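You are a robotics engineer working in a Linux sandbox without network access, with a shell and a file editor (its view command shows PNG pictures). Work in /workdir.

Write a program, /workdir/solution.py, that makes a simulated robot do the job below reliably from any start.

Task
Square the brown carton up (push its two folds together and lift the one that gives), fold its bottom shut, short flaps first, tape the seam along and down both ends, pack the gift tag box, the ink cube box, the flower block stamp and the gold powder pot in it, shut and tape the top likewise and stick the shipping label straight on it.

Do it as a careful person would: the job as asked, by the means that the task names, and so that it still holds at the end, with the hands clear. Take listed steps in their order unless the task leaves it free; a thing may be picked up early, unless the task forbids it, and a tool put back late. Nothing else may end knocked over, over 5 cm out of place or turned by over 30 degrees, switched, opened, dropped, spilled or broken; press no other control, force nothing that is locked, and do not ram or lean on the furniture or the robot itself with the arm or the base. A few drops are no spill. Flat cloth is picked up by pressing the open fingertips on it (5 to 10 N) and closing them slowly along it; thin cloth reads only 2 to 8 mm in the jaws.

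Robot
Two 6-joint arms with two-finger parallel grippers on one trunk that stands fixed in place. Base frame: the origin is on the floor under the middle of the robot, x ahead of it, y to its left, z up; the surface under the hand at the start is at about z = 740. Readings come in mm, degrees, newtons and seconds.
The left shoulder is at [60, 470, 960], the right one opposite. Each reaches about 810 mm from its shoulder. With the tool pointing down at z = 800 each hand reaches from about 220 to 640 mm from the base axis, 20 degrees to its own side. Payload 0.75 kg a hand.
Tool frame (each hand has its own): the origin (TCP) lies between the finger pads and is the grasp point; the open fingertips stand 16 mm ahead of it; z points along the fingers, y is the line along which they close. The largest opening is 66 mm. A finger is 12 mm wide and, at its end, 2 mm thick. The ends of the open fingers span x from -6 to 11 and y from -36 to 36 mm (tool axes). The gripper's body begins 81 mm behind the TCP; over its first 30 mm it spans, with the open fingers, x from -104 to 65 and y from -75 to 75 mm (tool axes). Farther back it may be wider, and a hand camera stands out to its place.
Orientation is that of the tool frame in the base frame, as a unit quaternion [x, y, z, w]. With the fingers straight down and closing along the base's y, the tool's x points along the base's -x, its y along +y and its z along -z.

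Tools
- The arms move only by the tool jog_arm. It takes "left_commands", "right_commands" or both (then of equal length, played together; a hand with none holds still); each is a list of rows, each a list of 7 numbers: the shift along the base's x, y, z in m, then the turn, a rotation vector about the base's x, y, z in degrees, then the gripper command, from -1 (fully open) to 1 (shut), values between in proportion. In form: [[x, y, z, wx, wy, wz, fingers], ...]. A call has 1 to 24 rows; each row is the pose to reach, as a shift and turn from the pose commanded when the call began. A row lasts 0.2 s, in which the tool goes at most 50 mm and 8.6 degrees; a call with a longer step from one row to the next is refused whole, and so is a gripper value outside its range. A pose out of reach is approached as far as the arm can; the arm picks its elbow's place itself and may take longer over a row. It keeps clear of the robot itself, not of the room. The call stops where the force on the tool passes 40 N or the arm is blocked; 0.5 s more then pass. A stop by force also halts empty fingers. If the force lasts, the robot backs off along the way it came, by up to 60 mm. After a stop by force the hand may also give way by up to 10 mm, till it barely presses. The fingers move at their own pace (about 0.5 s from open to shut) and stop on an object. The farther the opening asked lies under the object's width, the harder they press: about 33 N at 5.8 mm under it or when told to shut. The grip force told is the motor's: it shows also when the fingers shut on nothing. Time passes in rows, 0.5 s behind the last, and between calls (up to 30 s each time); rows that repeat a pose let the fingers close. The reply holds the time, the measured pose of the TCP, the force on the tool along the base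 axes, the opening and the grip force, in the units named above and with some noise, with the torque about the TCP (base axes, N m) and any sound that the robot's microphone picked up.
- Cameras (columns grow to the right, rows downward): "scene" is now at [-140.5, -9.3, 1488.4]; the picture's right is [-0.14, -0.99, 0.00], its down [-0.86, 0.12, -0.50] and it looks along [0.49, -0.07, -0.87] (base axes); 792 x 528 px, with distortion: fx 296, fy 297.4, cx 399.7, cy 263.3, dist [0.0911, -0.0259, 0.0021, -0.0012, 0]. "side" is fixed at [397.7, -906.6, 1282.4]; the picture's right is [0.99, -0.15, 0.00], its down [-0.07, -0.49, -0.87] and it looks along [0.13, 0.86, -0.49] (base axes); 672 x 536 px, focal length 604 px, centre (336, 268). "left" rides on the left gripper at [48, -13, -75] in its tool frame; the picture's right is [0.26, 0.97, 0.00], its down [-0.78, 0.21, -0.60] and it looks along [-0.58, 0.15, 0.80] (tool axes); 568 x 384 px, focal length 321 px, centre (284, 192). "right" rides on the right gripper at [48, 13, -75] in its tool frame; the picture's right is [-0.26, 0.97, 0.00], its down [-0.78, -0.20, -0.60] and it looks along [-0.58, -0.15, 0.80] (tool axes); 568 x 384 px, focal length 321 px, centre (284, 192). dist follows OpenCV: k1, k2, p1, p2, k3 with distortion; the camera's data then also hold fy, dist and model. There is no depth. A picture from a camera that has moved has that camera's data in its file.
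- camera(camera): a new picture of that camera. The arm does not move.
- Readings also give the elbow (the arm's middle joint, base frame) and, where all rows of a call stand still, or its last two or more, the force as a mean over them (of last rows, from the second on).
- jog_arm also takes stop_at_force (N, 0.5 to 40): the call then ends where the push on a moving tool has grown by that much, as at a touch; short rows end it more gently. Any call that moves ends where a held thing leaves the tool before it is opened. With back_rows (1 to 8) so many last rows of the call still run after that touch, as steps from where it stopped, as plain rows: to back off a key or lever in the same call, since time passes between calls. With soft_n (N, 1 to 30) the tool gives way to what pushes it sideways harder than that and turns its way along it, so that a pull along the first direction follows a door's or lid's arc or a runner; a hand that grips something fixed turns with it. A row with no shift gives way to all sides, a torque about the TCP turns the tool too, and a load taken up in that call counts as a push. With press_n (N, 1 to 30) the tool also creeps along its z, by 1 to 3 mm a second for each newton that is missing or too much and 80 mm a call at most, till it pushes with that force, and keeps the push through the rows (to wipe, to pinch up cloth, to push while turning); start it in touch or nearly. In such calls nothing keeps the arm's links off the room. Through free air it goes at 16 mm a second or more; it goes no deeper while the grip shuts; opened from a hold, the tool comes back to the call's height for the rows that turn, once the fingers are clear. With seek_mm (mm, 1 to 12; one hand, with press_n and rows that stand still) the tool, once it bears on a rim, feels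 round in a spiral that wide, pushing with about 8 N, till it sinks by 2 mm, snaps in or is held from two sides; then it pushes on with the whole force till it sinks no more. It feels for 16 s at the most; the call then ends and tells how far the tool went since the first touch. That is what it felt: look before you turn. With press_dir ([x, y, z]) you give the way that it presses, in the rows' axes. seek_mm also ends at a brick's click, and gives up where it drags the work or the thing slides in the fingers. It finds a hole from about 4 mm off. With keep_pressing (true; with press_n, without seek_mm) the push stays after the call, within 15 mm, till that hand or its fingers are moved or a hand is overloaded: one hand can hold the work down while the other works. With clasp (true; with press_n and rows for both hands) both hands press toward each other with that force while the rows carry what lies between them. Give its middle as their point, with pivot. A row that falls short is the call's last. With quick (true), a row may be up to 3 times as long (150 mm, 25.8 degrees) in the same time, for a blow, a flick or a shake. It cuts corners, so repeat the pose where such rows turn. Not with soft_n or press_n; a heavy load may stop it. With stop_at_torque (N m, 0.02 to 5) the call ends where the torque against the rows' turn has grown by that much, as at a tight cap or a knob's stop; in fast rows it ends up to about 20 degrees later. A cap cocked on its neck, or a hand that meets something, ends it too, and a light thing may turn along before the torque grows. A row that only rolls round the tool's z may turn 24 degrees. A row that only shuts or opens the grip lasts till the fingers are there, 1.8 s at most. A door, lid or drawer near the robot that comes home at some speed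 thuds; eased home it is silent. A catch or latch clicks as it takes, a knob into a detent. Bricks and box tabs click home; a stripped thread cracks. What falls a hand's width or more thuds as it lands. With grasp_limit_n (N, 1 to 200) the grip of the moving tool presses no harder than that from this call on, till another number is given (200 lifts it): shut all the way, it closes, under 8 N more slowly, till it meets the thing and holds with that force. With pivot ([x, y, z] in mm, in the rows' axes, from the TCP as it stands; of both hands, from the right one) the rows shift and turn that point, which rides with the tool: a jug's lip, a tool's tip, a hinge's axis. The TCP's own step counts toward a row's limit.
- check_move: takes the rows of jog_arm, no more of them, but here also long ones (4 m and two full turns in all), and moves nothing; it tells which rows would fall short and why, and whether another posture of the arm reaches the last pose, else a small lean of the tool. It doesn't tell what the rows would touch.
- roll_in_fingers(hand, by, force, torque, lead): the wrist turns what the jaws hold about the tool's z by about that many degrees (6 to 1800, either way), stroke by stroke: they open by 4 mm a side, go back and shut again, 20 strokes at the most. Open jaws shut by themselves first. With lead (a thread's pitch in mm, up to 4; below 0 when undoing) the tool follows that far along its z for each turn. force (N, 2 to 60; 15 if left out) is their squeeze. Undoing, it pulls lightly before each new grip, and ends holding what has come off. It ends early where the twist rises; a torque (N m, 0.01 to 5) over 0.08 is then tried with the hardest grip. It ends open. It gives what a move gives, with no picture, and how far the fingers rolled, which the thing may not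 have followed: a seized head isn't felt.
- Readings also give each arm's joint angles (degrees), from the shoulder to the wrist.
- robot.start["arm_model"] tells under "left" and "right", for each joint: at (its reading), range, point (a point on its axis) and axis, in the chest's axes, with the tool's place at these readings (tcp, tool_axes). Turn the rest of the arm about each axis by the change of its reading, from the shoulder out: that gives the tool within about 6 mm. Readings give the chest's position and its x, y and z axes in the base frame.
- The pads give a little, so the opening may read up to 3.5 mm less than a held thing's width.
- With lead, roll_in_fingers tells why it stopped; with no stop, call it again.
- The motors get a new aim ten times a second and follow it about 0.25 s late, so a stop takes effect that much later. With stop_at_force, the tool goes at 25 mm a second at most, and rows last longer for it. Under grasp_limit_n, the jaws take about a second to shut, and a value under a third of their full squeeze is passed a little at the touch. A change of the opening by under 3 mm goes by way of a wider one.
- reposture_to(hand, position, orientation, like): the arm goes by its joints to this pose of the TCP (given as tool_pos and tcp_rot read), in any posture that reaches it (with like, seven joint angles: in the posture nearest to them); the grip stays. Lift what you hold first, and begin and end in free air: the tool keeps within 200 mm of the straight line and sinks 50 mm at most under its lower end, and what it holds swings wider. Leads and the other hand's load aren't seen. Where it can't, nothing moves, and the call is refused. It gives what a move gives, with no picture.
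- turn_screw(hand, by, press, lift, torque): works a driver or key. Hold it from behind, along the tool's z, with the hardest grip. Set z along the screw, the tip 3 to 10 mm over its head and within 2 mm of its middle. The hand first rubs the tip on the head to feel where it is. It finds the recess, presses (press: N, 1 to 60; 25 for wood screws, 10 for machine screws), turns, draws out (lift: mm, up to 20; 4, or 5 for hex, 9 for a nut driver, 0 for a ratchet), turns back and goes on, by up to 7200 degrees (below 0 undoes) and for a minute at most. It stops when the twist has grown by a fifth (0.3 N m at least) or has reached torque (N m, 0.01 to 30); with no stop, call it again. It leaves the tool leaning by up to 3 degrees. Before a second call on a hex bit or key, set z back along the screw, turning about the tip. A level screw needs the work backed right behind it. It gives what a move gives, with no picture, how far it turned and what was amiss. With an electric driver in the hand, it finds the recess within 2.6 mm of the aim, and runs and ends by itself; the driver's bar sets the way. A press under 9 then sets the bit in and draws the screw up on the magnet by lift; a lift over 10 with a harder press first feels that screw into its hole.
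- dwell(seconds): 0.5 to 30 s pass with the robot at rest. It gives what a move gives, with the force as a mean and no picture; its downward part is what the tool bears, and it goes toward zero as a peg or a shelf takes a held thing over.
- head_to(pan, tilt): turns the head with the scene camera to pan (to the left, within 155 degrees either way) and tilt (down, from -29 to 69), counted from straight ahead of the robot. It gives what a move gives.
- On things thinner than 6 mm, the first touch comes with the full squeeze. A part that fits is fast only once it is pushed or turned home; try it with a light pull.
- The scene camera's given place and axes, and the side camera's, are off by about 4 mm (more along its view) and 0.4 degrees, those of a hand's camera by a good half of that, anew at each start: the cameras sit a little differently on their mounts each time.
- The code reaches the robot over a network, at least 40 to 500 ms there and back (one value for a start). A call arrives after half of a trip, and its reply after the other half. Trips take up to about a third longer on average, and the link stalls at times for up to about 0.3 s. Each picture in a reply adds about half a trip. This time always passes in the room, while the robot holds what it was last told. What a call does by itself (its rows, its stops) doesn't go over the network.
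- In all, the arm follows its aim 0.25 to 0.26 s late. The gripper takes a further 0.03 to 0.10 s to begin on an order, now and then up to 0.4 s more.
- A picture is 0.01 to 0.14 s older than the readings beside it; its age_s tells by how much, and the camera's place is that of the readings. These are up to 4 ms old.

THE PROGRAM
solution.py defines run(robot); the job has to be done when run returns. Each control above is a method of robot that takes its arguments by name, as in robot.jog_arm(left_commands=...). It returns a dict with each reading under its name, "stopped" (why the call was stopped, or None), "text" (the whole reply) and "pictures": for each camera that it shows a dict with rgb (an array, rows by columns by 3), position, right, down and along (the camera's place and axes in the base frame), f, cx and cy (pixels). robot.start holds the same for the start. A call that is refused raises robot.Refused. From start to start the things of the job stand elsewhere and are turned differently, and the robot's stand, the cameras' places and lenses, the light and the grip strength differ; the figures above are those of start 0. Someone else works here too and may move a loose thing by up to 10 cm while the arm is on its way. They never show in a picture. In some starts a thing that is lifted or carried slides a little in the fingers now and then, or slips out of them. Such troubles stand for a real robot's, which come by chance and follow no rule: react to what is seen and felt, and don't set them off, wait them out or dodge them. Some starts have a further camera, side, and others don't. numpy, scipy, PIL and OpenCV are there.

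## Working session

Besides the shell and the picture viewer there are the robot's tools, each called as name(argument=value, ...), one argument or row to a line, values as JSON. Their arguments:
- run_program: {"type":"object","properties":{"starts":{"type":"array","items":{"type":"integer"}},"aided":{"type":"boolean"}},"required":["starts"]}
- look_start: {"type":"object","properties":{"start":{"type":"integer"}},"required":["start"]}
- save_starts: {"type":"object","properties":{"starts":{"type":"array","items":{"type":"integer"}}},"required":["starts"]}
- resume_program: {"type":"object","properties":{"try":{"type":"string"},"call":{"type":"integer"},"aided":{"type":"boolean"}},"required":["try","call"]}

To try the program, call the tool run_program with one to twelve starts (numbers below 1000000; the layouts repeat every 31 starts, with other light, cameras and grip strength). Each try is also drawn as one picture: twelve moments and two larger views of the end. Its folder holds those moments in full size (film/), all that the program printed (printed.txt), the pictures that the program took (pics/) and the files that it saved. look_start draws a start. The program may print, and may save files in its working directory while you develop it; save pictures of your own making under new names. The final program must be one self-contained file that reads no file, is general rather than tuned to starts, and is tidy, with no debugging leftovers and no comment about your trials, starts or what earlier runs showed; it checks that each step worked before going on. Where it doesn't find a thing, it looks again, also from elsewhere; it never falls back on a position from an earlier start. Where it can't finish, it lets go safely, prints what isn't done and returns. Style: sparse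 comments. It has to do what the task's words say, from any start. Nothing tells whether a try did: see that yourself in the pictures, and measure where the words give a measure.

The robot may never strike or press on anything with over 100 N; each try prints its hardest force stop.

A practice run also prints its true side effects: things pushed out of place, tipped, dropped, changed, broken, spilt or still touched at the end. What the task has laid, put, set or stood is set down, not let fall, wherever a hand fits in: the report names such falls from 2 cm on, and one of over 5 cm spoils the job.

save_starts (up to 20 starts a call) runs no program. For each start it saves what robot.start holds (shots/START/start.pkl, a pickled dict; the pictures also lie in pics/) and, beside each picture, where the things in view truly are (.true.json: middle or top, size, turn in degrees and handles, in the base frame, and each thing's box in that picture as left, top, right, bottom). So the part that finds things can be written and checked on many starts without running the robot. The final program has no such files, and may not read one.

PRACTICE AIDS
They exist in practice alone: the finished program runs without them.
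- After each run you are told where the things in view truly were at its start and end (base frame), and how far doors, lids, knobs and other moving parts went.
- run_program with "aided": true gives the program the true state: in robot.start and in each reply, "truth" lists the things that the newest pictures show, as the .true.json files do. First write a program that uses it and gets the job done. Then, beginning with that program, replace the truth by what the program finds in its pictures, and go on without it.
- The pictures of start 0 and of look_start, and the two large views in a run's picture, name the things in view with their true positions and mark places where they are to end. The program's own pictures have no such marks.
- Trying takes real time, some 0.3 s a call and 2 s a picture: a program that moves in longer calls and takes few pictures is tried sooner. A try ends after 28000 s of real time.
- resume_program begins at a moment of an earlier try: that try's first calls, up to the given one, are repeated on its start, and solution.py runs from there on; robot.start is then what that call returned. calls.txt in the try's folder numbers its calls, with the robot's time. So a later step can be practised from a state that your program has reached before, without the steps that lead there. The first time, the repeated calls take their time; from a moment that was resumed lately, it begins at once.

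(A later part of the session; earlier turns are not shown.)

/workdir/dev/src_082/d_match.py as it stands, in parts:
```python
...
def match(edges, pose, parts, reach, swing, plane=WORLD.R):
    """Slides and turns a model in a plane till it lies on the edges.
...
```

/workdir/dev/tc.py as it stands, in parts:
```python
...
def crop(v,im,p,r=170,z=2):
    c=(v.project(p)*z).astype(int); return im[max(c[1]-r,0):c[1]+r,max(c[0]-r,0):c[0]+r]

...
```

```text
truly, parts that move: brown carton back bottom flap turns from 90 (shut) to 0 (open) degrees: 0 at the start, -2.5 to 90.3 on the way, 90 at the end; brown carton right bottom flap turns from 90 (shut) to 0 (open) degrees: -0 at the start, -0.3 to 120.9 on the way, 89.7 at the end; brown carton back wall turns from 90 (shut) to 0 (open) degrees: 178 at the start, 45 to 178 on the way, 90.4 at the end; brown carton right wall turns from 90 (shut) to 0 (open) degrees: 2 at the start, 2 to 135 on the way, 89.6 at the end; brown carton front bottom flap turns from 90 (shut) to 0 (open) degrees: 0 at the start, -1.5 to 90.3 on the way, 90 at the end; brown carton left bottom flap turns from 90 (shut) to 0 (open) degrees: 0 at the start, -0.5 to 120.8 on the way, 89.7 at the end; brown carton back top flap turns from 90 (shut) to 0 (open) degrees: 0 at the start, -99.4 to 90.3 on the way, 90.2 at the end; brown carton left wall turns from 90 (shut) to 0 (open) degrees: 2 at the start, 2 to 135 on the way, 89.6 at the end

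start 231: the program ran to its end; ended at 928 s after 373 calls; force stops 0; side effects: none; picture: runs/082_start231/film.png
truly, at the start (base frame, mm): brown carton middle [461.0, 254.0, 742.0], turned -74.0 degrees; gift tag box middle [546.0, 481.0, 763.0], turned 90.0 degrees; brown carton inside top [423.0, 243.0, 818.0], turned -74.0 degrees; ink cube box middle [616.0, 481.0, 761.0], turned 90.0 degrees; flower block stamp middle [472.0, 482.0, 761.0], turned 90.0 degrees; gold powder pot middle [400.0, 482.0, 768.0], turned 90.0 degrees; shipping label middle [463.0, -317.0, 815.0], turned -73.0 degrees; brown carton back bottom flap middle [423.0, 87.0, 751.0], turned to 0.0 degrees (shut 90.0, open 0.0); brown carton right bottom flap middle [435.0, 59.0, 744.0], turned to -0.0 degrees (shut 90.0, open 0.0); brown carton back wall middle [503.0, 110.0, 751.0], turned to 178.0 degrees (shut 90.0, open 0.0); brown carton right wall middle [512.0, 81.0, 744.0], turned to 2.0 degrees (shut 90.0, open 0.0); brown carton front bottom flap middle [381.0, 230.0, 742.0], turned to 0.0 degrees (shut 90.0, open 0.0); brown carton left bottom flap middle [376.0, 260.0, 748.0], turned to 0.0 degrees (shut 90.0, open 0.0); teal tape gun middle [537.0, -126.0, 769.0], turned 9.0 degrees; brown carton left wall middle [453.0, 283.0, 748.0], turned to 2.0 degrees (shut 90.0, open 0.0); brown carton back top flap middle [584.0, 134.0, 751.0], turned to 0.0 degrees (shut 90.0, open 0.0)
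truly, at the end (base frame, mm): brown carton middle [404.0, 97.0, 861.0], turned -86.0 degrees; gift tag box middle [546.0, 481.0, 763.0], turned 90.0 degrees; brown carton inside top [481.0, 102.0, 901.0], turned -86.0 degrees; ink cube box middle [616.0, 481.0, 761.0], turned 90.0 degrees; flower block stamp middle [472.0, 482.0, 761.0], turned 90.0 degrees; gold powder pot middle [400.0, 482.0, 768.0], turned 90.0 degrees; shipping label middle [463.0, -317.0, 815.0], turned -73.0 degrees; order board middle [508.0, 481.0, 744.0], turned 90.0 degrees; label feeder middle [487.0, -309.0, 777.0], turned -73.0 degrees; brown carton left wall middle [474.0, 208.0, 861.0], turned to 89.9 degrees (shut 90.0, open 0.0); brown carton left bottom flap middle [477.0, 170.0, 905.0], turned to 87.2 degrees (shut 90.0, open 0.0); brown carton left top flap middle [474.0, 208.0, 782.0], turned to 0.8 degrees (shut 90.0, open 0.0)
truly, parts that move: brown carton back bottom flap turns from 90 (shut) to 0 (open) degrees: 0 at the start, -5.8 to 90.3 on the way, 52.5 at the end; brown carton right bottom flap turns from 90 (shut) to 0 (open) degrees: -0 at the start, -0.1 to 116 on the way, 87.2 at the end; brown carton back wall turns from 90 (shut) to 0 (open) degrees: 178 at the start, 45 to 178 on the way, 90.1 at the end; brown carton right wall turns from 90 (shut) to 0 (open) degrees: 2 at the start, 2 to 135 on the way, 89.9 at the end; brown carton front bottom flap turns from 90 (shut) to 0 (open) degrees: 0 at the start, -0.2 to 90.3 on the way, 52.7 at the end; brown carton left bottom flap turns from 90 (shut) to 0 (open) degrees: 0 at the start, 0 to 117.8 on the way, 87.2 at the end; brown carton left wall turns from 90 (shut) to 0 (open) degrees: 2 at the start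, 2 to 135 on the way, 89.9 at the end; brown carton back top flap turns from 90 (shut) to 0 (open) degrees: 0 at the start, -1.8 to 2.1 on the way, 1.5 at the end
Not done, because the tape did not take: tape the bottom, put the gun back, turn the carton over, spread the flaps, pack the goods, fold the top, tape the top, put the gun back, bring the carton to the label, peel the label off, stick it on

start 232: the program ran to its end; ended at 1186 s after 495 calls; force stops 0; side effects: none; picture: runs/082_start232/film.png
truly, at the start (base frame, mm): brown carton middle [468.0, 118.0, 742.0], turned -86.0 degrees; gift tag box middle [446.0, 394.0, 763.0], turned -89.0 degrees; brown carton inside top [429.0, 116.0, 818.0], turned -86.0 degrees; ink cube box middle [376.0, 392.0, 761.0], turned -89.0 degrees; flower block stamp middle [520.0, 396.0, 761.0], turned -89.0 degrees; gold powder pot middle [592.0, 397.0, 768.0], turned -89.0 degrees; shipping label middle [495.0, -401.0, 815.0], turned -108.0 degrees; brown carton back bottom flap middle [396.0, -37.0, 751.0], turned to 0.0 degrees (shut 90.0, open 0.0); brown carton right bottom flap middle [402.0, -67.0, 744.0], turned to -0.0 degrees (shut 90.0, open 0.0); brown carton front bottom flap middle [385.0, 112.0, 742.0], turned to 0.0 degrees (shut 90.0, open 0.0); brown carton back wall middle [479.0, -31.0, 751.0], turned to 178.0 degrees (shut 90.0, open 0.0); brown carton left bottom flap middle [387.0, 143.0, 748.0], turned to 0.0 degrees (shut 90.0, open 0.0); brown carton right wall middle [481.0, -61.0, 744.0], turned to 2.0 degrees (shut 90.0, open 0.0); brown carton left wall middle [466.0, 148.0, 748.0], turned to 2.0 degrees (shut 90.0, open 0.0); order board middle [484.0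, 395.0, 744.0], turned -89.0 degrees; brown carton back top flap middle [563.0, -25.0, 751.0], turned to 0.0 degrees (shut 90.0, open 0.0)
truly, at the end (base frame, mm): brown carton middle [497.0, 39.0, 787.0], turned -69.0 degrees; gift tag box middle [422.0, 69.0, 762.0], turned -68.0 degrees; brown carton inside top [426.0, 11.0, 748.0], turned -69.0 degrees; ink cube box middle [424.0, -40.0, 760.0], turned -69.0 degrees; flower block stamp middle [481.0, -14.0, 761.0], turned -159.0 degrees; gold powder pot middle [369.0, 36.0, 768.0], turned 119.0 degrees; shipping label middle [397.0, -6.0, 835.0], turned 21.0 degrees; label feeder middle [520.0, -409.0, 777.0], turned -108.0 degrees; order board middle [484.0, 395.0, 744.0], turned -89.0 degrees
truly, parts that move: brown carton back bottom flap turns from 90 (shut) to 0 (open) degrees: 0 at the start, -2 to 90.3 on the way, 90 at the end; brown carton right bottom flap turns from 90 (shut) to 0 (open) degrees: -0 at the start, -0.6 to 118 on the way, 89.7 at the end; brown carton front bottom flap turns from 90 (shut) to 0 (open) degrees: 0 at the start, -2.1 to 90.3 on the way, 90 at the end; brown carton back wall turns from 90 (shut) to 0 (open) degrees: 178 at the start, 45 to 178 on the way, 90.4 at the end; brown carton left bottom flap turns from 90 (shut) to 0 (open) degrees: 0 at the start, -0.4 to 122.7 on the way, 89.7 at the end; brown carton right wall turns from 90 (shut) to 0 (open) degrees: 2 at the start, 2 to 135 on the way, 89.6 at the end; brown carton left wall turns from 90 (shut) to 0 (open) degrees: 2 at the start, 2 to 135 on the way, 89.6 at the end; brown carton back top flap turns from 90 (shut) to 0 (open) degrees: 0 at the start, -100.2 to 90.3 on the way, 90.2 at the end

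start 233: the program ran to its end; ended at 1189 s after 520 calls; force stops 0; side effects: none; picture: runs/082_start233/film.png
truly, at the start (base frame, mm): gift tag box middle [520.0, 401.0, 763.0], turned 14.0 degrees; brown carton inside top [465.0, 155.0, 818.0], turned -108.0 degrees; ink cube box middle [537.0, 333.0, 761.0], turned 14.0 degrees; flower block stamp middle [501.0, 473.0, 761.0], turned 14.0 degrees; gold powder pot middle [484.0, 543.0, 768.0], turned 14.0 degrees; shipping label middle [499.0, -412.0, 815.0], turned -83.0 degrees; brown carton back bottom flap middle [377.0, 27.0, 751.0], turned to 0.0 degrees (shut 90.0, open 0.0); brown carton right bottom flap middle [371.0, -3.0, 744.0], turned to -0.0 degrees (shut 90.0, open 0.0); brown carton back wall middle [456.0, 1.0, 751.0], turned to 178.0 degrees (shut 90.0, open 0.0); brown carton right wall middle [447.0, -28.0, 744.0], turned to 2.0 degrees (shut 90.0, open 0.0); brown carton front bottom flap middle [423.0, 169.0, 742.0], turned to 0.0 degrees (shut 90.0, open 0.0); brown carton left bottom flap middle [437.0, 197.0, 748.0], turned to 0.0 degrees (shut 90.0, open 0.0); order board middle [510.0, 438.0, 744.0], turned 14.0 degrees; brown carton right top flap middle [523.0, -53.0, 744.0], turned to -0.0 degrees (shut 90.0, open 0.0); brown carton back top flap middle [536.0, -26.0, 751.0], turned to 0.0 degrees (shut 90.0, open 0.0); brown carton left wall middle [512.0, 172.0, 748.0], turned to 2.0 degrees (shut 90.0, open 0.0)
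truly, at the end (base frame, mm): brown carton middle [499.0, 29.0, 787.0], turned -71.0 degrees; gift tag box middle [425.0, 65.0, 762.0], turned -70.0 degrees; brown carton inside top [426.0, 5.0, 748.0], turned -71.0 degrees; ink cube box middle [420.0, -44.0, 760.0], turned -71.0 degrees; flower block stamp middle [480.0, -20.0, 761.0], turned 18.0 degrees; gold powder pot middle [370.0, 34.0, 768.0], turned -147.0 degrees; shipping label middle [399.0, -6.0, 835.0], turned 19.0 degrees; label feeder middle [525.0, -408.0, 777.0], turned -83.0 degrees; order board middle [510.0, 438.0, 744.0], turned 14.0 degrees
truly, parts that move: brown carton back bottom flap turns from 90 (shut) to 0 (open) degrees: 0 at the start, -4.7 to 90.3 on the way, 90 at the end; brown carton right bottom flap turns from 90 (shut) to 0 (open) degrees: -0 at the start, -1.5 to 119.5 on the way, 89.7 at the end; brown carton back wall turns from 90 (shut) to 0 (open) degrees: 178 at the start, 45 to 178 on the way, 90.6 at the end; brown carton right wall turns from 90 (shut) to 0 (open) degrees: 2 at the start, 2 to 135 on the way, 89.4 at the end; brown carton front bottom flap turns from 90 (shut) to 0 (open) degrees: 0 at the start, -0.4 to 90.3 on the way, 90 at the end; brown carton left bottom flap turns from 90 (shut) to 0 (open) degrees: 0 at the start, -0.7 to 120.7 on the way, 89.7 at the end; brown carton right top flap turns from 90 (shut) to 0 (open) degrees: -0 at the start, -105.6 to 111.4 on the way, 89.9 at the end; brown carton back top flap turns from 90 (shut) to 0 (open) degrees: 0 at the start, -99 to 90.3 on the way, 90.2 at the end

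start 234: the program ran to its end; ended at 1221 s after 505 calls; force stops 0; side effects: wc gun is still touched; picture: runs/082_start234/film.png
truly, at the start (base frame, mm): brown carton middle [351.0, 160.0, 742.0], turned -79.0 degrees; gift tag box middle [563.0, 390.0, 763.0], turned 88.0 degrees; brown carton inside top [313.0, 153.0, 818.0], turned -79.0 degrees; ink cube box middle [633.0, 387.0, 761.0], turned 88.0 degrees; flower block stamp middle [489.0, 392.0, 761.0], turned 88.0 degrees; gold powder pot middle [417.0, 395.0, 768.0], turned 88.0 degrees; shipping label middle [395.0, -353.0, 815.0], turned -112.0 degrees; brown carton back bottom flap middle [298.0, -3.0, 751.0], turned to 0.0 degrees (shut 90.0, open 0.0); brown carton right bottom flap middle [307.0, -32.0, 744.0], turned to -0.0 degrees (shut 90.0, open 0.0); brown carton back wall middle [380.0, 13.0, 751.0], turned to 178.0 degrees (shut 90.0, open 0.0); brown carton front bottom flap middle [269.0, 144.0, 742.0], turned to 0.0 degrees (shut 90.0, open 0.0); brown carton back top flap middle [462.0, 29.0, 751.0], turned to 0.0 degrees (shut 90.0, open 0.0); brown carton left bottom flap middle [267.0, 174.0, 748.0], turned to 0.0 degrees (shut 90.0, open 0.0); brown carton right top flap middle [464.0, -1.0, 744.0], turned to -0.0 degrees (shut 90.0, open 0.0); brown carton left wall middle [346.0, 190.0, 748.0], turned to 2.0 degrees (shut 90.0, open 0.0); teal tape gun middle [410.0, -188.0, 769.0], turned 3.0 degrees
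truly, at the end (base frame, mm): gift tag box middle [378.0, -34.0, 762.0], turned 143.0 degrees; ink cube box middle [438.0, -128.0, 760.0], turned 143.0 degrees; flower block stamp middle [465.0, -69.0, 760.0], turned -126.0 degrees; gold powder pot middle [348.0, -90.0, 768.0], turned -19.0 degrees; shipping label middle [395.0, -353.0, 815.0], turned -112.0 degrees; teal tape gun middle [433.0, -108.0, 997.0], turned -51.0 degrees; brown carton front top flap middle [434.0, -50.0, 837.0], turned to 84.8 degrees (shut 90.0, open 0.0); brown carton back top flap middle [388.0, -112.0, 833.0], turned to 90.3 degrees (shut 90.0, open 0.0); brown carton right top flap middle [465.0, -123.0, 829.0], turned to 90.0 degrees (shut 90.0, open 0.0); brown carton left top flap middle [356.0, -40.0, 829.0], turned to 90.0 degrees (shut 90.0, open 0.0); brown carton back wall middle [365.0, -143.0, 787.0], turned to 90.3 degrees (shut 90.0, open 0.0); brown carton left wall middle [325.0, -17.0, 787.0], turned to 89.7 degrees (shut 90.0, open 0.0); brown carton back bottom flap middle [388.0, -112.0, 742.0], turned to 90.0 degrees (shut 90.0, open 0.0); brown carton right bottom flap middle [465.0, -123.0, 745.0], turned to 89.7 degrees (shut 90.0, open 0.0); brown carton left bottom flap middle [356.0, -40.0, 745.0], turned to 89.7 degrees (shut 90.0, open 0.0); label feeder middle [419.0, -363.0, 777.0], turned -112.0 degrees
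truly, parts that move: brown carton back bottom flap turns from 90 (shut) to 0 (open) degrees: 0 at the start, -2 to 90.3 on the way, 90 at the end; brown carton right bottom flap turns from 90 (shut) to 0 (open) degrees: -0 at the start, -0.3 to 121.8 on the way, 89.7 at the end; brown carton back wall turns from 90 (shut) to 0 (open) degrees: 178 at the start, 45 to 178 on the way, 90.3 at the end; brown carton front bottom flap turns from 90 (shut) to 0 (open) degrees: 0 at the start, -0.1 to 90.3 on the way, 90 at the end; brown carton back top flap turns from 90 (shut) to 0 (open) degrees: 0 at the start, -99.2 to 90.3 on the way, 90.3 at the end; brown carton left bottom flap turns from 90 (shut) to 0 (open) degrees: 0 at the start, 0 to 117.9 on the way, 89.7 at the end; brown carton right top flap turns from 90 (shut) to 0 (open) degrees: -0 at the start, -107.7 to 121.3 on the way, 90 at the end; brown carton left wall turns from 90 (shut) to 0 (open) degrees: 2 at the start, 2 to 92 on the way, 89.7 at the end
Not done, because the right arm does not reach [ 576. -199. 1066.]: tape the top, put the gun back, bring the carton to the label, peel the label off, stick it on

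start 235: the program ran to its end; ended at 1194 s after 530 calls; force stops 0; side effects: none; picture: runs/082_start235/film.png
truly, at the start (base frame, mm): brown carton middle [476.0, 60.0, 742.0], turned -84.0 degrees; gift tag box middle [508.0, 312.0, 763.0], turned 17.0 degrees; brown carton inside top [436.0, 56.0, 818.0], turned -84.0 degrees; ink cube box middle [529.0, 245.0, 761.0], turned 17.0 degrees; flower block stamp middle [486.0, 382.0, 761.0], turned 17.0 degrees; gold powder pot middle [465.0, 451.0, 768.0], turned 17.0 degrees; shipping label middle [455.0, -444.0, 815.0], turned -80.0 degrees; brown carton back bottom flap middle [408.0, -97.0, 751.0], turned to 0.0 degrees (shut 90.0, open 0.0); brown carton right bottom flap middle [415.0, -127.0, 744.0], turned to -0.0 degrees (shut 90.0, open 0.0); brown carton front bottom flap middle [392.0, 52.0, 742.0], turned to 0.0 degrees (shut 90.0, open 0.0); order board middle [497.0, 348.0, 744.0], turned 17.0 degrees; brown carton left bottom flap middle [393.0, 82.0, 748.0], turned to 0.0 degrees (shut 90.0, open 0.0); brown carton back wall middle [491.0, -89.0, 751.0], turned to 178.0 degrees (shut 90.0, open 0.0); brown carton right wall middle [495.0, -119.0, 744.0], turned to 2.0 degrees (shut 90.0, open 0.0); brown carton left wall middle [473.0, 90.0, 748.0], turned to 2.0 degrees (shut 90.0, open 0.0); brown carton back top flap middle [575.0, -80.0, 751.0], turned to 0.0 degrees (shut 90.0, open 0.0)
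truly, at the end (base frame, mm): gift tag box middle [423.0, 69.0, 762.0], turned -69.0 degrees; brown carton inside top [426.0, 10.0, 748.0], turned -70.0 degrees; ink cube box middle [423.0, -46.0, 760.0], turned 109.0 degrees; flower block stamp middle [477.0, -14.0, 761.0], turned 20.0 degrees; gold powder pot middle [369.0, 36.0, 768.0], turned -134.0 degrees; shipping label middle [394.0, 0.0, 835.0], turned 22.0 degrees; label feeder middle [481.0, -439.0, 777.0], turned -80.0 degrees; order board middle [498.0, 354.0, 744.0], turned 17.0 degrees; teal tape gun middle [482.0, -275.0, 769.0], turned 7.0 degrees
truly, parts that move: brown carton back bottom flap turns from 90 (shut) to 0 (open) degrees: 0 at the start, -2.6 to 90.3 on the way, 90 at the end; brown carton right bottom flap turns from 90 (shut) to 0 (open) degrees: -0 at the start, -0.7 to 121.4 on the way, 89.7 at the end; brown carton front bottom flap turns from 90 (shut) to 0 (open) degrees: 0 at the start, -0.5 to 90.3 on the way, 90 at the end; brown carton left bottom flap turns from 90 (shut) to 0 (open) degrees: 0 at the start, -0.6 to 123.7 on the way, 89.7 at the end; brown carton back wall turns from 90 (shut) to 0 (open) degrees: 178 at the start, 45 to 178 on the way, 90.3 at the end; brown carton right wall turns from 90 (shut) to 0 (open) degrees: 2 at the start, 2 to 135 on the way, 89.7 at the end; brown carton left wall turns from 90 (shut) to 0 (open) degrees: 2 at the start, 2 to 135 on the way, 89.7 at the end; brown carton back top flap turns from 90 (shut) to 0 (open) degrees: 0 at the start, -101.7 to 90.3 on the way, 90.3 at the end
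```

```bash
cd /workdir; for s in 225 227 231 234; do echo == $s; ls runs/082_start$s/pics | grep png | tr '\n' ' ' | sed 's/.png//g' | cut -c1-2600 | rev | cut -c1-700 | rev; echo; done; head -3 runs/082_start231/calls.txt; ls runs/082_start231; cat runs/082_start231/pics/$(ls runs/082_start231/pics | grep json | tail -1)
```

```text
== 225

== 227

== 231

== 234

1 3.8 s jog_arm
2 5.1 s head_to
3 5.4 s camera
calls.txt
film
film.png
pics
printed.txt
solution.py
{"position": [510.6, -267.3, 1169.5], "right": [-0.6776, 0.7339, 0.0465], "down": [0.2433, 0.1639, 0.956], "along": [0.6939, 0.6591, -0.2896], "f": 320.6, "cx": 284.0, "cy": 192.0, "age_s": 0.029}bash: rev: command not found
bash: rev: command not found
bash: rev: command not found
bash: rev: command not found
bash: rev: command not found
bash: rev: command not found
bash: rev: command not found
bash: rev: command not found
```

View /workdir/runs/082_start231/film.png

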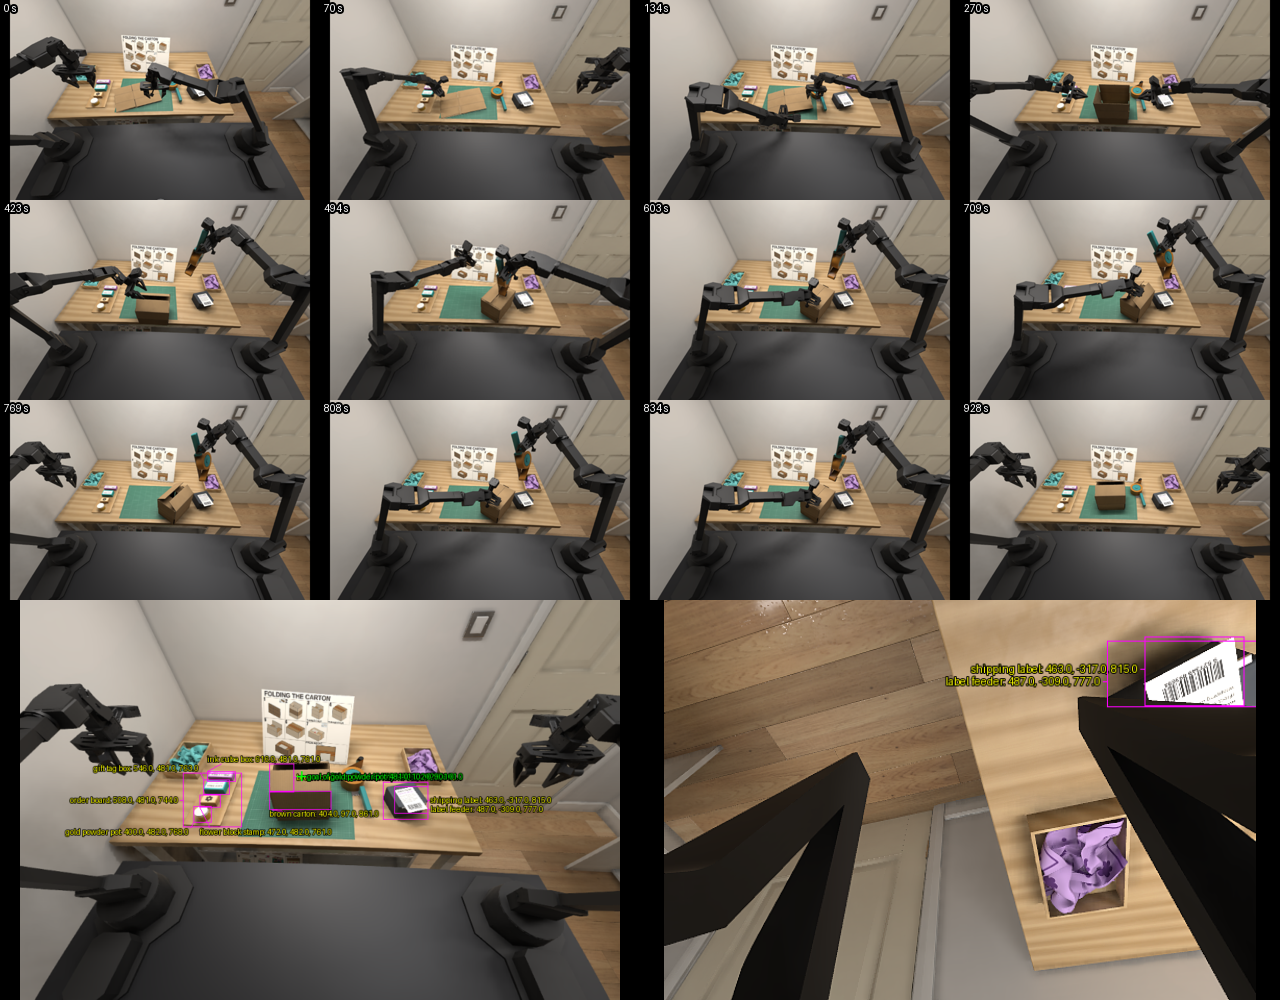

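View /workdir/runs/082_start234/film.png

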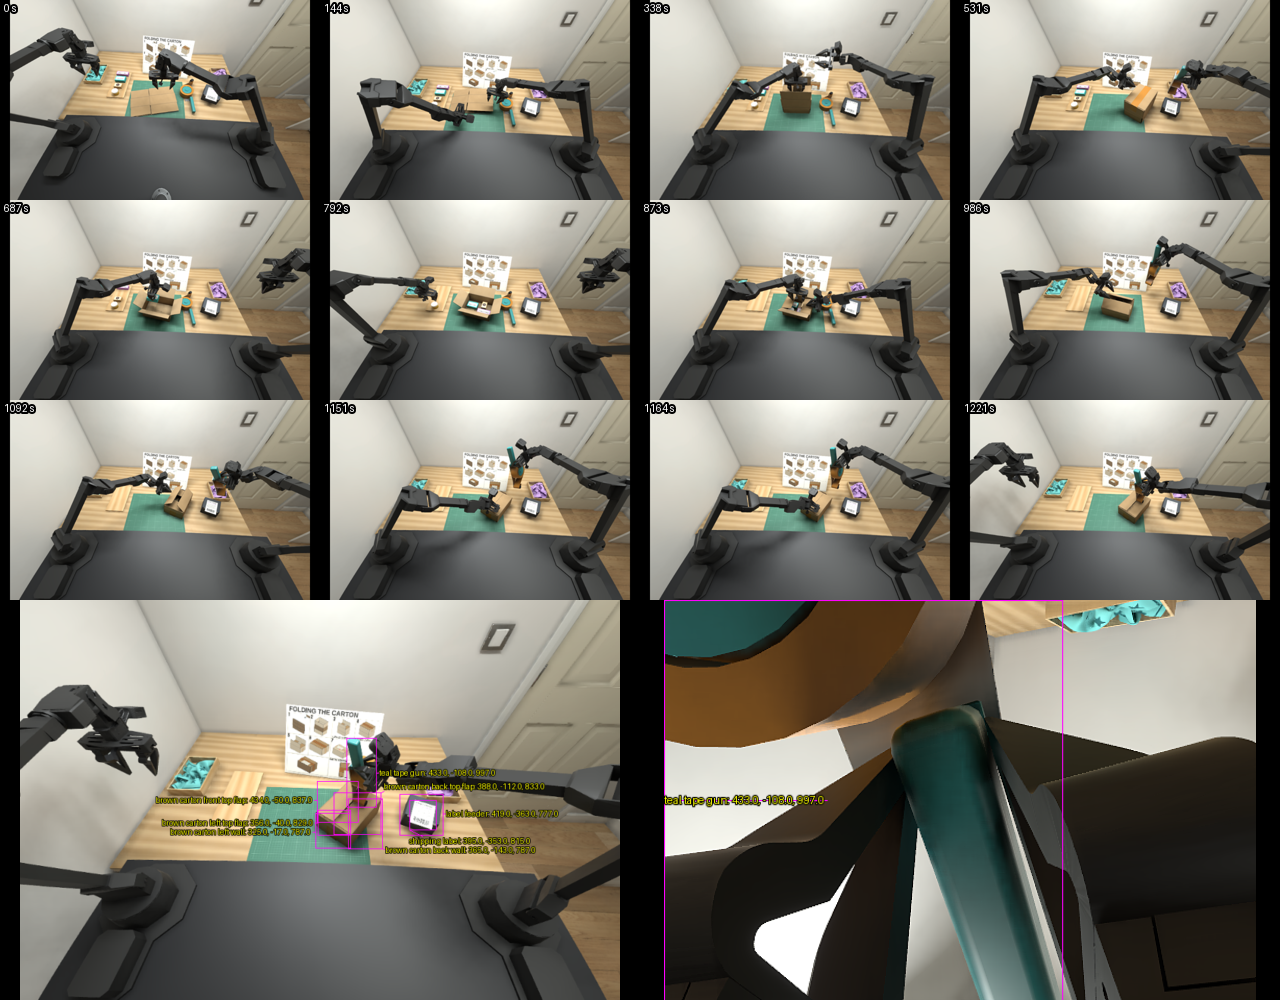

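```bash
cd /workdir && for s in 231 234 227 225; do echo == $s; ls runs/082_start$s/pics | grep -v json | tail -62 | tr '\n' ' ' | sed -E 's/\.(png|jpg)//g'; echo; done; awk '$1>=165 && $1<=260{printf "%s:%s%s ", $1,$2,substr($4,1,1)}' runs/082_start231/calls.txt; echo; awk '$1>=405{printf "%s:%s%s ", $1,$2,substr($4,1,1)}' runs/082_start234/calls.txt
```

```text
== 231
021_left 024_left 028_right 030_right 033_right 035_right 038_right 040_right 043_scene 048_scene 049_left 050_right 059_scene 063_scene 064_left 065_right 080_scene 084_scene 085_left 086_right 105_scene 109_scene 117_scene 120_scene 129_scene 134_scene 145_scene 156_scene 166_scene 172_scene 176_right 177_scene 185_scene 187_scene 199_scene 205_scene 206_scene 234_scene 235_scene 242_scene 248_scene 257_scene 263_scene 264_scene 294_scene 295_scene 302_scene 306_scene 312_scene 313_scene 320_scene 327_scene 337_scene 343_scene 352_scene 356_scene 357_scene 364_scene 369_scene 382_scene 383_left 384_right 
== 234
132_scene 137_scene 148_scene 159_scene 169_scene 175_scene 179_right 180_scene 189_scene 191_scene 202_scene 208_scene 209_scene 235_scene 236_scene 241_scene 244_scene 260_scene 268_scene 275_scene 280_scene 284_scene 285_scene 289_left 290_scene 299_scene 306_scene 311_left 312_scene 321_scene 328_scene 330_left 331_scene 340_scene 347_scene 350_left 351_scene 360_scene 371_scene 378_scene 383_scene 391_scene 401_scene 411_scene 417_scene 421_right 422_scene 431_scene 433_scene 443_scene 447_scene 448_scene 477_scene 478_scene 485_scene 492_scene 501_scene 505_scene 506_scene 513_scene 524_scene 529_scene 
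== 227
338_left 339_scene 346_scene 353_scene 356_left 357_scene 367_scene 378_scene 385_scene 390_scene 397_scene 407_scene 417_scene 423_scene 427_right 428_scene 436_scene 438_scene 447_scene 451_scene 452_scene 478_scene 479_scene 484_scene 487_scene 502_scene 510_scene 513_right 514_scene 516_right 517_scene 520_right 521_scene 523_right 524_scene 534_scene 537_right 538_scene 540_right 541_scene 543_right 544_scene 546_right 547_scene 557_scene 561_right 562_scene 564_right 565_scene 568_right 569_scene 571_right 572_scene 582_scene 585_right 586_scene 588_right 589_scene 591_right 592_scene 594_right 595_scene 
== 225
105_scene 106_left 107_right 114_scene 119_scene 120_left 121_right 135_scene 138_scene 139_left 140_right 153_scene 156_scene 157_left 158_right 175_scene 181_scene 188_scene 191_scene 201_scene 204_scene 214_scene 224_scene 233_scene 239_scene 244_right 245_scene 254_scene 256_scene 267_scene 273_scene 274_scene 299_scene 300_scene 305_scene 308_scene 325_scene 333_scene 340_scene 345_scene 349_scene 350_scene 353_left 354_scene 368_scene 369_scene 373_left 374_scene 383_scene 388_scene 390_left 391_scene 399_scene 406_scene 411_left 412_scene 426_scene 427_scene 431_left 432_scene 446_scene 447_scene 
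165:451.3j 166:453.2j 167:454.8r 168:457.8j 169:458.1c 170:460.3j 171:461.5j 172:462.7j 173:464.5j 174:466.3j 175:466.6c 176:467.4c 177:470.3j 178:471.5j 179:472.7j 180:474.7j 181:478.5j 182:482.1j 183:486.6j 184:488.6j 185:493.7j 186:495.2r 187:497.5j 188:498.9j 189:500.7j 190:505.9j 191:509.7j 192:511.1j 193:516.8j 194:518.4j 195:522.2j 196:524.4j 197:528.0j 198:530.0j 199:531.9j 200:537.6j 201:539.0j 202:539.3c 203:539.8c 204:542.1j 205:544.7j 206:547.3j 207:550.7j 208:552.3r 209:556.9j 210:557.2c 211:563.4j 212:564.5r 213:569.0j 214:570.6r 215:574.0j 216:574.3c 217:577.3j 218:579.1j 219:581.5j 220:583.3j 221:585.4j 222:588.4j 223:590.0r 224:593.2j 225:593.5c 226:595.7j 227:596.9j 228:598.1j 229:599.9j 230:601.7j 231:602.0c 232:602.8c 233:605.4j 234:606.5j 235:607.8j 236:609.8j 237:613.6j 238:617.2j 239:621.6j 240:623.6j 241:628.8j 242:630.3r 243:633.4j 244:634.8j 245:636.6j 246:641.8j 247:645.6j 248:647.0j 249:648.4j 250:649.9j 251:655.5j 252:657.9j 253:661.5j 254:663.8j 255:667.4j 256:669.4j 257:671.2j 258:676.9j 259:678.1j 260:678.4c 
405:1003.2j 406:1005.2j 407:1008.3j 408:1009.8r 409:1012.5j 410:1012.7c 411:1014.5j 412:1016.3j 413:1018.0j 414:1018.2c 415:1018.9c 416:1021.5j 417:1022.7j 418:1023.8j 419:1025.7j 420:1029.5j 421:1033.0j 422:1037.4j 423:1039.3j 424:1043.3j 425:1044.8r 426:1048.5j 427:1049.8j 428:1051.6j 429:1056.7j 430:1060.4j 431:1061.8j 432:1063.1j 433:1068.7j 434:1070.2j 435:1073.9j 436:1076.0j 437:1079.4j 438:1081.3j 439:1083.0j 440:1087.6j 441:1089.1r 442:1091.6j 443:1091.8c 444:1092.2c 445:1094.5j 446:1097.0j 447:1099.6j 448:1102.5j 449:1104.0r 450:1108.5j 451:1108.7c 452:1113.4j 453:1114.9r 454:1118.0j 455:1122.4j 456:1123.9r 457:1127.2j 458:1127.5c 459:1129.8j 460:1131.5j 461:1133.9j 462:1135.6j 463:1137.5j 464:1140.7j 465:1142.2r 466:1144.9j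 467:1145.1c 468:1146.9j 469:1148.7j 470:1150.4j 471:1150.6c 472:1151.2c 473:1153.6j 474:1154.7j 475:1155.8j 476:1157.8j 477:1161.5j 478:1163.8j 479:1164.1c 480:1166.7j 481:1168.6j 482:1172.6j 483:1176.1j 484:1180.3j 485:1181.9j 486:1184.4j 487:1190.1j 488:1191.0j 489:1192.1r 490:1192.3c 491:1195.4j 492:1198.1j 493:1199.7j 494:1200.6r 495:1200.8c 496:1203.9j 497:1206.6j 498:1208.1j 499:1209.1r 500:1210.6j 501:1214.4j 502:1217.1j 503:1218.7j 504:1219.6r 505:1221.2j 
```

```bash
cd /workdir && cat > dev/crop.py <<'E'
import sys,cv2,glob,numpy as np
# crop.py out run x0 y0 x1 y1 zoom cols names...
out,run=sys.argv[1:3]; x0,y0,x1,y1=map(int,sys.argv[3:7]); z=float(sys.argv[7]); cols=int(sys.argv[8]); ims=[]
for n in sys.argv[9:]:
    f=[f for f in glob.glob(f'/workdir/runs/{run}/pics/{n}*') if not f.endswith('json')][0]; im=cv2.imread(f)
    im=cv2.resize(im[y0:y1,x0:x1] if 'scene' in f else im,(int((x1-x0)*z),int((y1-y0)*z)),interpolation=cv2.INTER_CUBIC); cv2.putText(im,n,(5,20),0,0.7,(0,255,255),2); ims.append(im)
while len(ims)%cols: ims.append(np.zeros_like(ims[0]))
cv2.imwrite(out,np.vstack([np.hstack(ims[i:i+cols]) for i in range(0,len(ims),cols)]))
E
python3 dev/crop.py /tmp/m1.png 082_start231 360 40 600 330 1.6 4 205 206 234 264 294 313 320 327; python3 dev/crop.py /tmp/m2.png 082_start234 360 40 600 330 1.6 4 209 235 447 448 477 506 513 529
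```

```text
(no output)
```

View /tmp/m1.png

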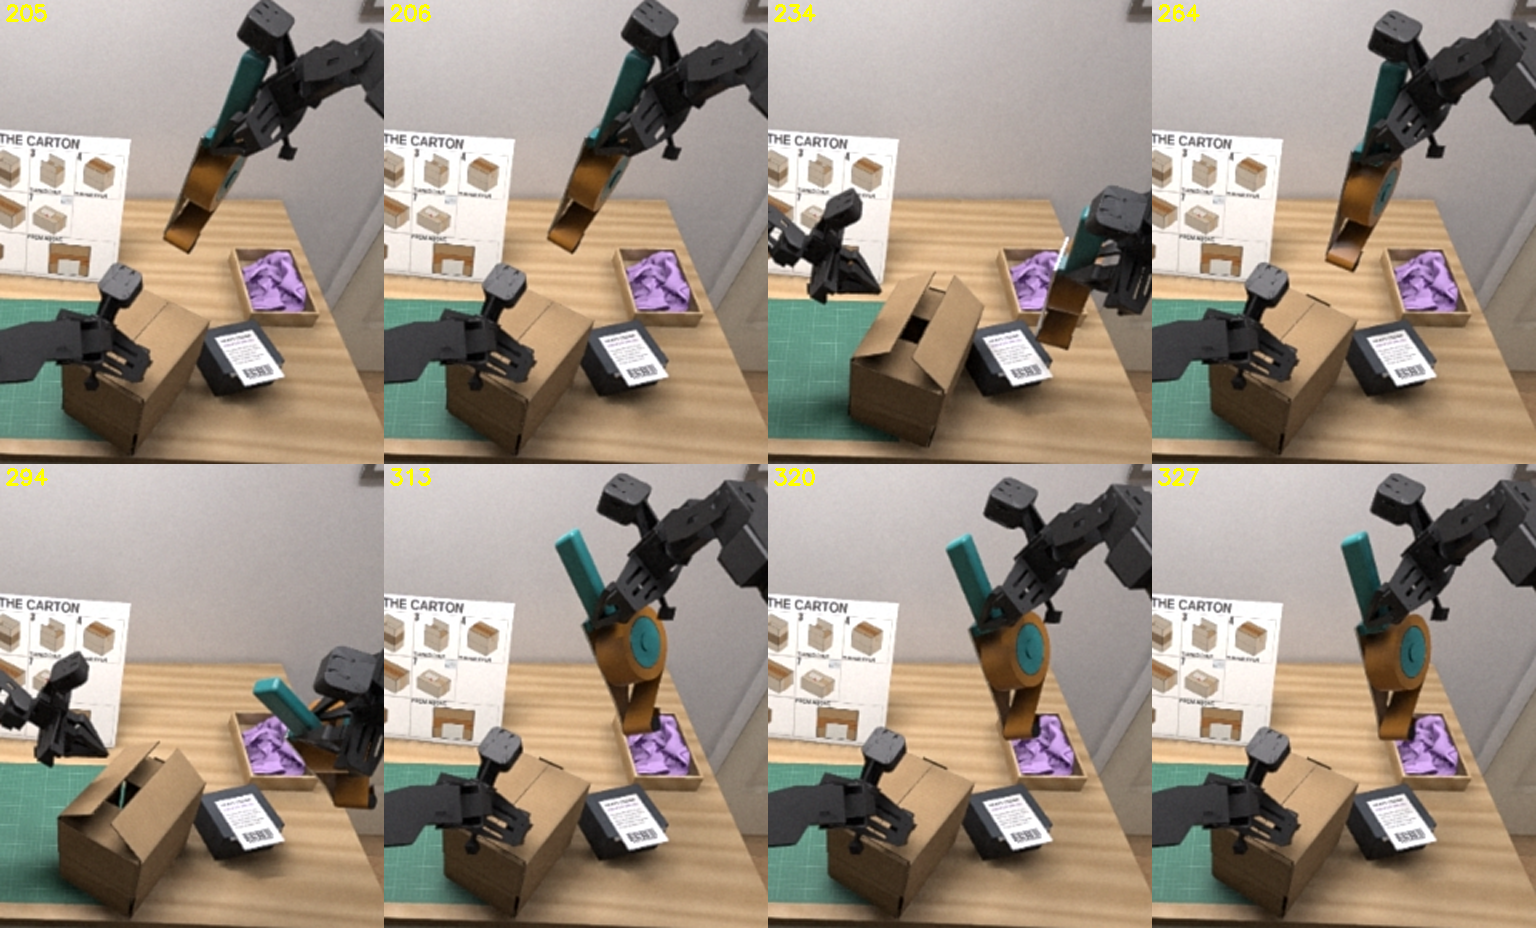

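View /tmp/m2.png

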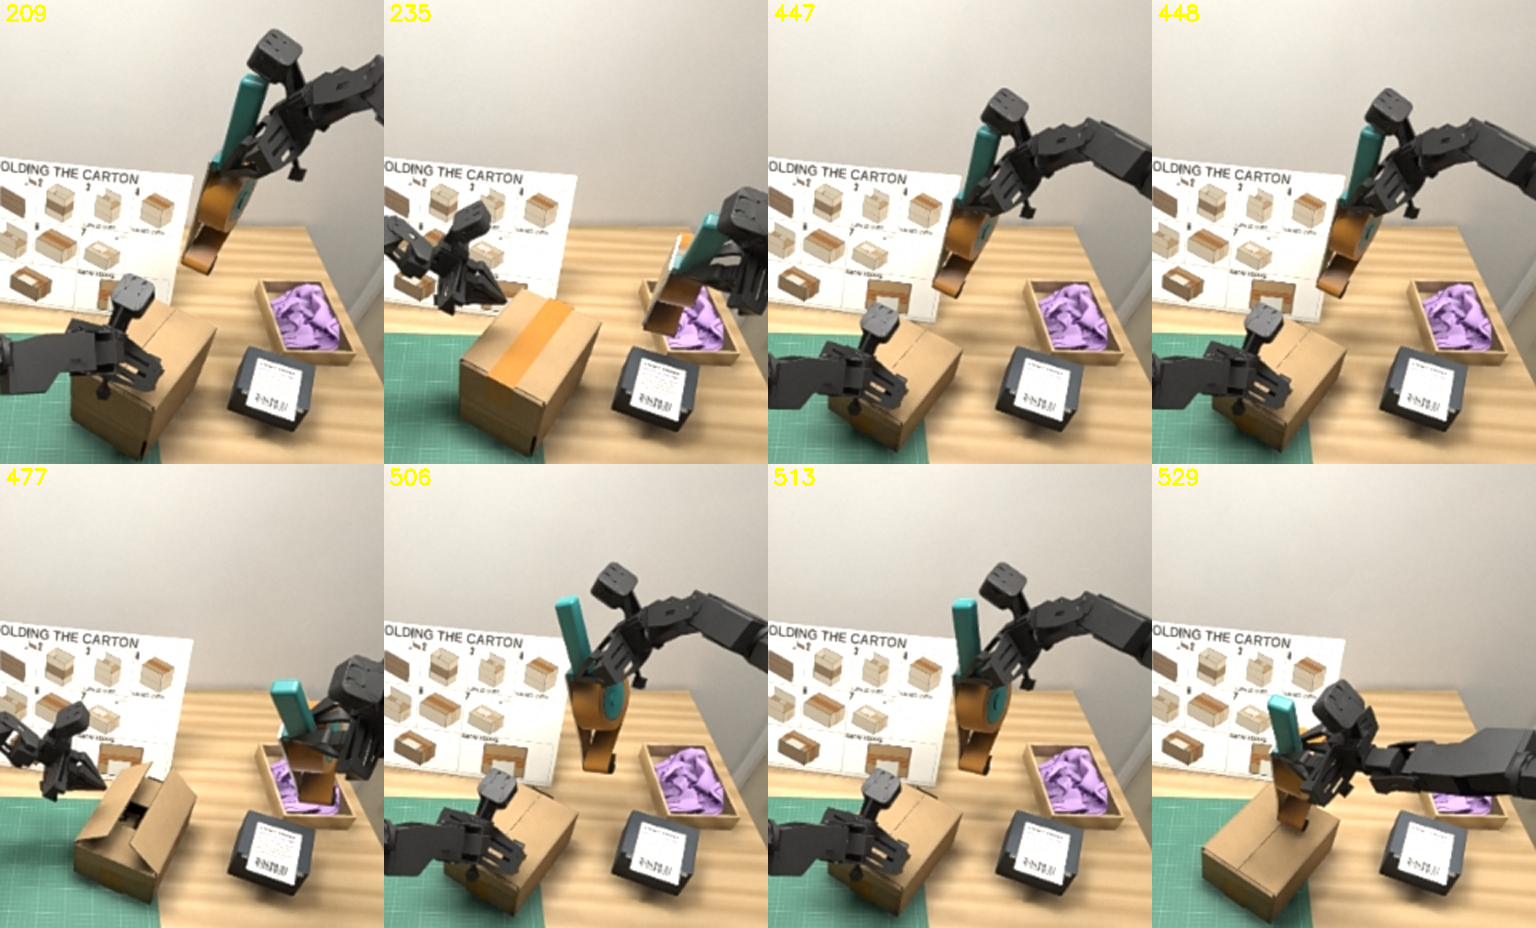

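```bash
cd /workdir && cat > dev/p1.py <<'E'
import glob,re
for f in sorted(glob.glob('/workdir/runs/0[78][06]_start2*/log.txt')):
    cur=None
    for l in open(f):
        m=re.match(r'\[(\d+) ',l); c=int(m.group(1))
        if '] hold ' in l: 
            if cur: print(cur)
            c0=c; cur=f[14:26]+' '+re.sub(r'\s+',' ',l.split('] hold')[1].split('tilt')[0])
        elif cur and 'heard' in l: cur+=f' {c-c0}:'+''.join(w.strip()[0] for w in l.split('heard:')[1].split(','))
        elif cur and 'roller' in l:
            n=[float(x) for x in re.findall(r'-?\d+\.?\d*',l.split('roller')[1])]
            if n[0]>0: cur+=f' <{n[2]:.0f},{n[3]:.0f}>'
        elif cur and '] cover' in l: print(cur,l.split(']',1)[1].strip()[:14]); cur=None
E
python3 dev/p1.py | sed 's/_start//; s/\[ *-\?0\. *\([-0-9.]*\) *-\?0\. *\]/\1/g' | cut -c1-200
```

```text
076200  -0. 0.5  <124,-49> 5:r <102,-35> 6:rrr <92,14> 7:rr 8:r 13:r 14:rr 15:r 16:r 18:s cover 38 [51 5
076200  -0. 4.8  <125,-48> 5:rsr <104,-36> 6:rr <83,16> 7:rrr 14:rrr 18:s cover 38 [44 4
076200  [ 0. -0. 0.1] 0.5  <128,-51> 5:rsr <105,-39> 6:rrr <96,13> 7:rrr 8:r 14:rrr 16:rsr 17:r 18:s cover 38 [45 4
076201  0. 1.8  <124,-56> <102,-43> 4:rs
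076201  0. -0.3  <125,-51> 5:r <100,-37> 6:rrr <93,11> 7:rrr 12:rrr 14:rr 16:s cover 38 [48 4
076201  [0.3 0. 0.3] 2.3  <124,-51> 5:rsr <100,-39> 6:rr <92,10> 7:rrr 9:r 14:rrr 16:rr 17:sr 18:s cover 38 [37 3
076202  -0. 1.3  <126,-55> 4:r <100,-41> 5:rr <99,4> 6:rrr 11:rrr 12:r 14:r 19:s cover 38 [50 5
076202  0. 4.4  <127,-52> 4:rsr <103,-41> 5:rrr <95,10> 6:rr 7:r 13:rr 14:r 15:rsr 16:r 17:s cover 38 [39 4
076203  [ 1.5 -0. 1.1] 8.4  <125,-54> <104,-42> 4:rs
076203  0. -0.  <127,-50> 5:r <103,-38> 6:rrr <95,12> 7:rrr 14:rrr 15:r 16:rr 18:s cover 38 [56 5
076203  0. 1.8  <126,-50> 5:rsr <100,-39> 6:rr <93,9> 7:rrr 14:rrr 16:rr 17:sr 18:s cover 38 [53 5
076204  [0.3 0. 0.4] -0.  <125,-51> 5:r <101,-39> 6:rrr <92,9> 7:rrr 9:r 12:rrr 14:rr 16:s cover 38 [56 5
076204  -0. 0.5  <126,-49> 5:rsr <100,-37> 6:rr <92,9> 7:rrr 8:r 14:rrr 16:rr 17:sr 18:s cover 38 [47 4
076205  -0. 2.6  <124,-55> 4:r <104,-42> 5:rrr <95,9> 6:rrr 10:r 13:rr 15:rr 17:s cover 38 [53 5
076205  -0. -0.  <126,-52> 5:rsr <105,-40> 6:rr <96,8> 7:rrr 14:rrr 16:rr 17:sr 18:s cover 38 [46 4
076206  0. 7.1  <125,-50> 5:r <102,-38> 6:rrr <94,12> 7:rr 12:rrr 16:s cover 38 [52 5
076206  0. 3.1  <126,-50> <102,-38> 6:rs
076206  [-0.6 0. -0.3] -0.8  <126,-50> <100,-38>
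076206  [-9.5 0. -9. ] -0.  <126,-49> 5:r <94,-39> 6:rr <90,11> 7:rrr 13:rrr 14:r 17:s cover 38 [51 5
076206  0. 0.8  <128,-50> 5:r <102,-37> 6:rrr <94,14> 7:rr 13:rrr 14:r 18:s cover 38 [53 5
076206  [-5.7 0. -4.7] 1.7  <130,-50> 5:r <101,-37> 6:rr <93,12> 7:rr 13:rrr 14:r 17:s cover 38 [52 5
076207  -0. 2.6  <127,-51> 5:r <104,-38> 6:rr <96,10> 7:rrr 9:r 14:rr 16:r 18:s cover 38 [49 5
076207  0. 1.8  <127,-51> 5:rsr <104,-38> 6:rrr <96,10> 7:rrr 18:s
076207  -0. -0.8  <126,-52> 4:rsr <105,-40> 5:rrr <97,10> 6:rrr 17:s
076207  0. -0.8  <127,-51> 5:rsr <104,-39> 6:rrr <97,11> 7:rrr 14:rr 15:r 16:rrsr 17:r 18:s cover 38 [43 4
076208  [ 0.7 -0. 1.5] 1.3  <126,-54> <104,-41>
076208  0. -0.  <126,-52> <102,-41>
076209  0. 2.1  <125,-49> 5:r <103,-36> 6:rr <82,15> 7:rrr 14:rrr 16:r 18:s cover 38 [54 5
076209  -0. 1.8  <127,-50> 5:rsr <103,-38> 6:rrr <95,9> 7:rrr 14:rrr 16:rr 17:srr 18:s cover 38 [53 5
076210  0. 1.8  <126,-51> 5:r <102,-38> 6:rr <94,10> 7:rrr 12:rrr 14:rr 16:s cover 38 [57 5
076210  -0. 3.5  <128,-52> 5:rsr <101,-39> 6:rrr <94,10> 7:rrr 14:rrr 15:r 16:rrsr 18:s cover 38 [48 4
076211  0. 1.3  <127,-50> 5:r <101,-38> 6:rrr <94,10> 7:rrr 14:rr 15:r 16:rr 18:s cover 38 [53 5
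076211  -0. 0.5  <126,-48> 5:rsr <103,-36> 6:r <92,13> 7:rrr 14:rrr 16:rr 17:sr 18:s cover 38 [52 5
080212  0. 8.9  <125,-51> 4:rr <103,-10> 5:r <95,10> 6:rrr 7:r 8:r 13:rr 15:rr 17:s cover 38 [54 5
080212  0. 0.8  <126,-52> 4:rsrr <103,-12> 5:r <95,12> 6:rrr 13:rrr 14:r 15:rrsr 17:s cover 38 [52 5
080213  -0. 0.8  <126,-51> 5:rr <103,-12> 6:r <95,10> 7:rrr 14:rrr 16:rr 18:s cover 38 [57 5
080213  [ 0.4 -0. 2.8] 0.8  <126,-50> 5:rsrr <102,-12> 6:r <94,12> 7:rr 8:r 14:rrr 16:rrsr 17:r 18:s cover 38 [49 5
080214  0. 7.  <125,-48> 5:rr <105,-9> 6:r <95,14> 7:rrr 14:rrr 16:rr 18:s cover 38 [51 5
080214  0. 2.6  <127,-51> 5:rsrr <104,-13> 6:r <95,10> 7:rrr 14:rrr 16:rrsr 18:s cover 38 [47 4
080215  [0.1 0. 0.1] 8.4  <126,-49> 5:rr <104,-10> 6:r <91,14> 7:rrr 12:rrr 14:r 16:s cover 38 [54 5
080215  0. 4.4  <126,-47> 5:rsrr <100,-9> <93,12> 7:rrr 14:rrr 16:rrsr 18:s cover 38 [44 4
080216  0. 7.1  <127,-49> 5:rr <97,-12> <91,9> 7:rrr 14:rrr 15:r 16:rr 18:s cover 38 [57 5
080217  -0. 5.8  <124,-50> 5:rr <102,-10> 6:r <94,12> 7:rr 8:r 12:rrr 13:r 14:rr 16:s cover 38 [52 5
080217  -0. 4.  <125,-47> 5:rsrr <101,-10> <93,11> 7:rrr 8:r 14:rrr 16:rrsr 18:s cover 38 [41 4
080218  0. 1.8  <126,-54> 4:r <100,-14> 5:r <99,1> 6:rr 7:r 11:rrr 12:r 14:r 16:s cover 38 [43 4
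080218  0. 4.8  <125,-52> 5:rsrr <100,-12> <93,9> 7:rrr 9:r 14:rr 15:r 16:rrsr 18:s cover 38 [38 3
080219  -0. 2.2  <126,-49> 5:rr <101,-9> 6:r <93,14> 7:rrr 12:rrr 14:rr 16:s cover 38 [56 5
080219  [ 0. -0. 0.1] 0.5  <125,-53> 4:rsrr <100,-14> 5:r <94,10> 6:rrr 13:rrr 15:rrsr 16:r 17:s cover 38 [48 4
080220  0. 2.1  <126,-49> 5:rr <102,-10> <95,10> 7:rrr 14:rrr 16:rr 18:s cover 38 [52 5
080220  [ 0.1 -0. 0.1] 2.6  <125,-49> 5:rsrr <100,-10> <93,9> 7:rrr 14:rrr 16:rrsr 18:s cover 38 [51 5
080221  0. 2.1  <124,-56> 3:r <103,-16> 4:rr <95,8> 5:rrr 12:rrr 13:r 14:r 16:s cover 38 [49 4
080221  -0. 0.5  <126,-51> 5:rsrr <102,-14> 6:r <95,9> 7:rrr 14:rrr 16:rrsr 17:r 18:s cover 38 [48 4
080222  0. 0.  <127,-50> 5:rr <103,-10> 6:r <94,9> 7:rrr 14:rrr 16:r 18:s cover 38 [56 5
080222  [ 0.7 -0. 0.9] -0.  <126,-47> 5:rsrr <100,-8> <92,10> 7:rrr 14:rrr 16:rrsr 18:s cover 38 [50 5
080223  [ 0.7 -0. 1.1] -0.  <126,-50> 5:rr <102,-10> 6:r <95,11> 7:rrr 14:rrr 16:rr 18:s cover 38 [55 5
080223  0. 0.  <126,-50> 5:rsrr <102,-11> <94,9> 7:rrr 14:rrr 16:rrsr 18:s cover 38 [51 5
```

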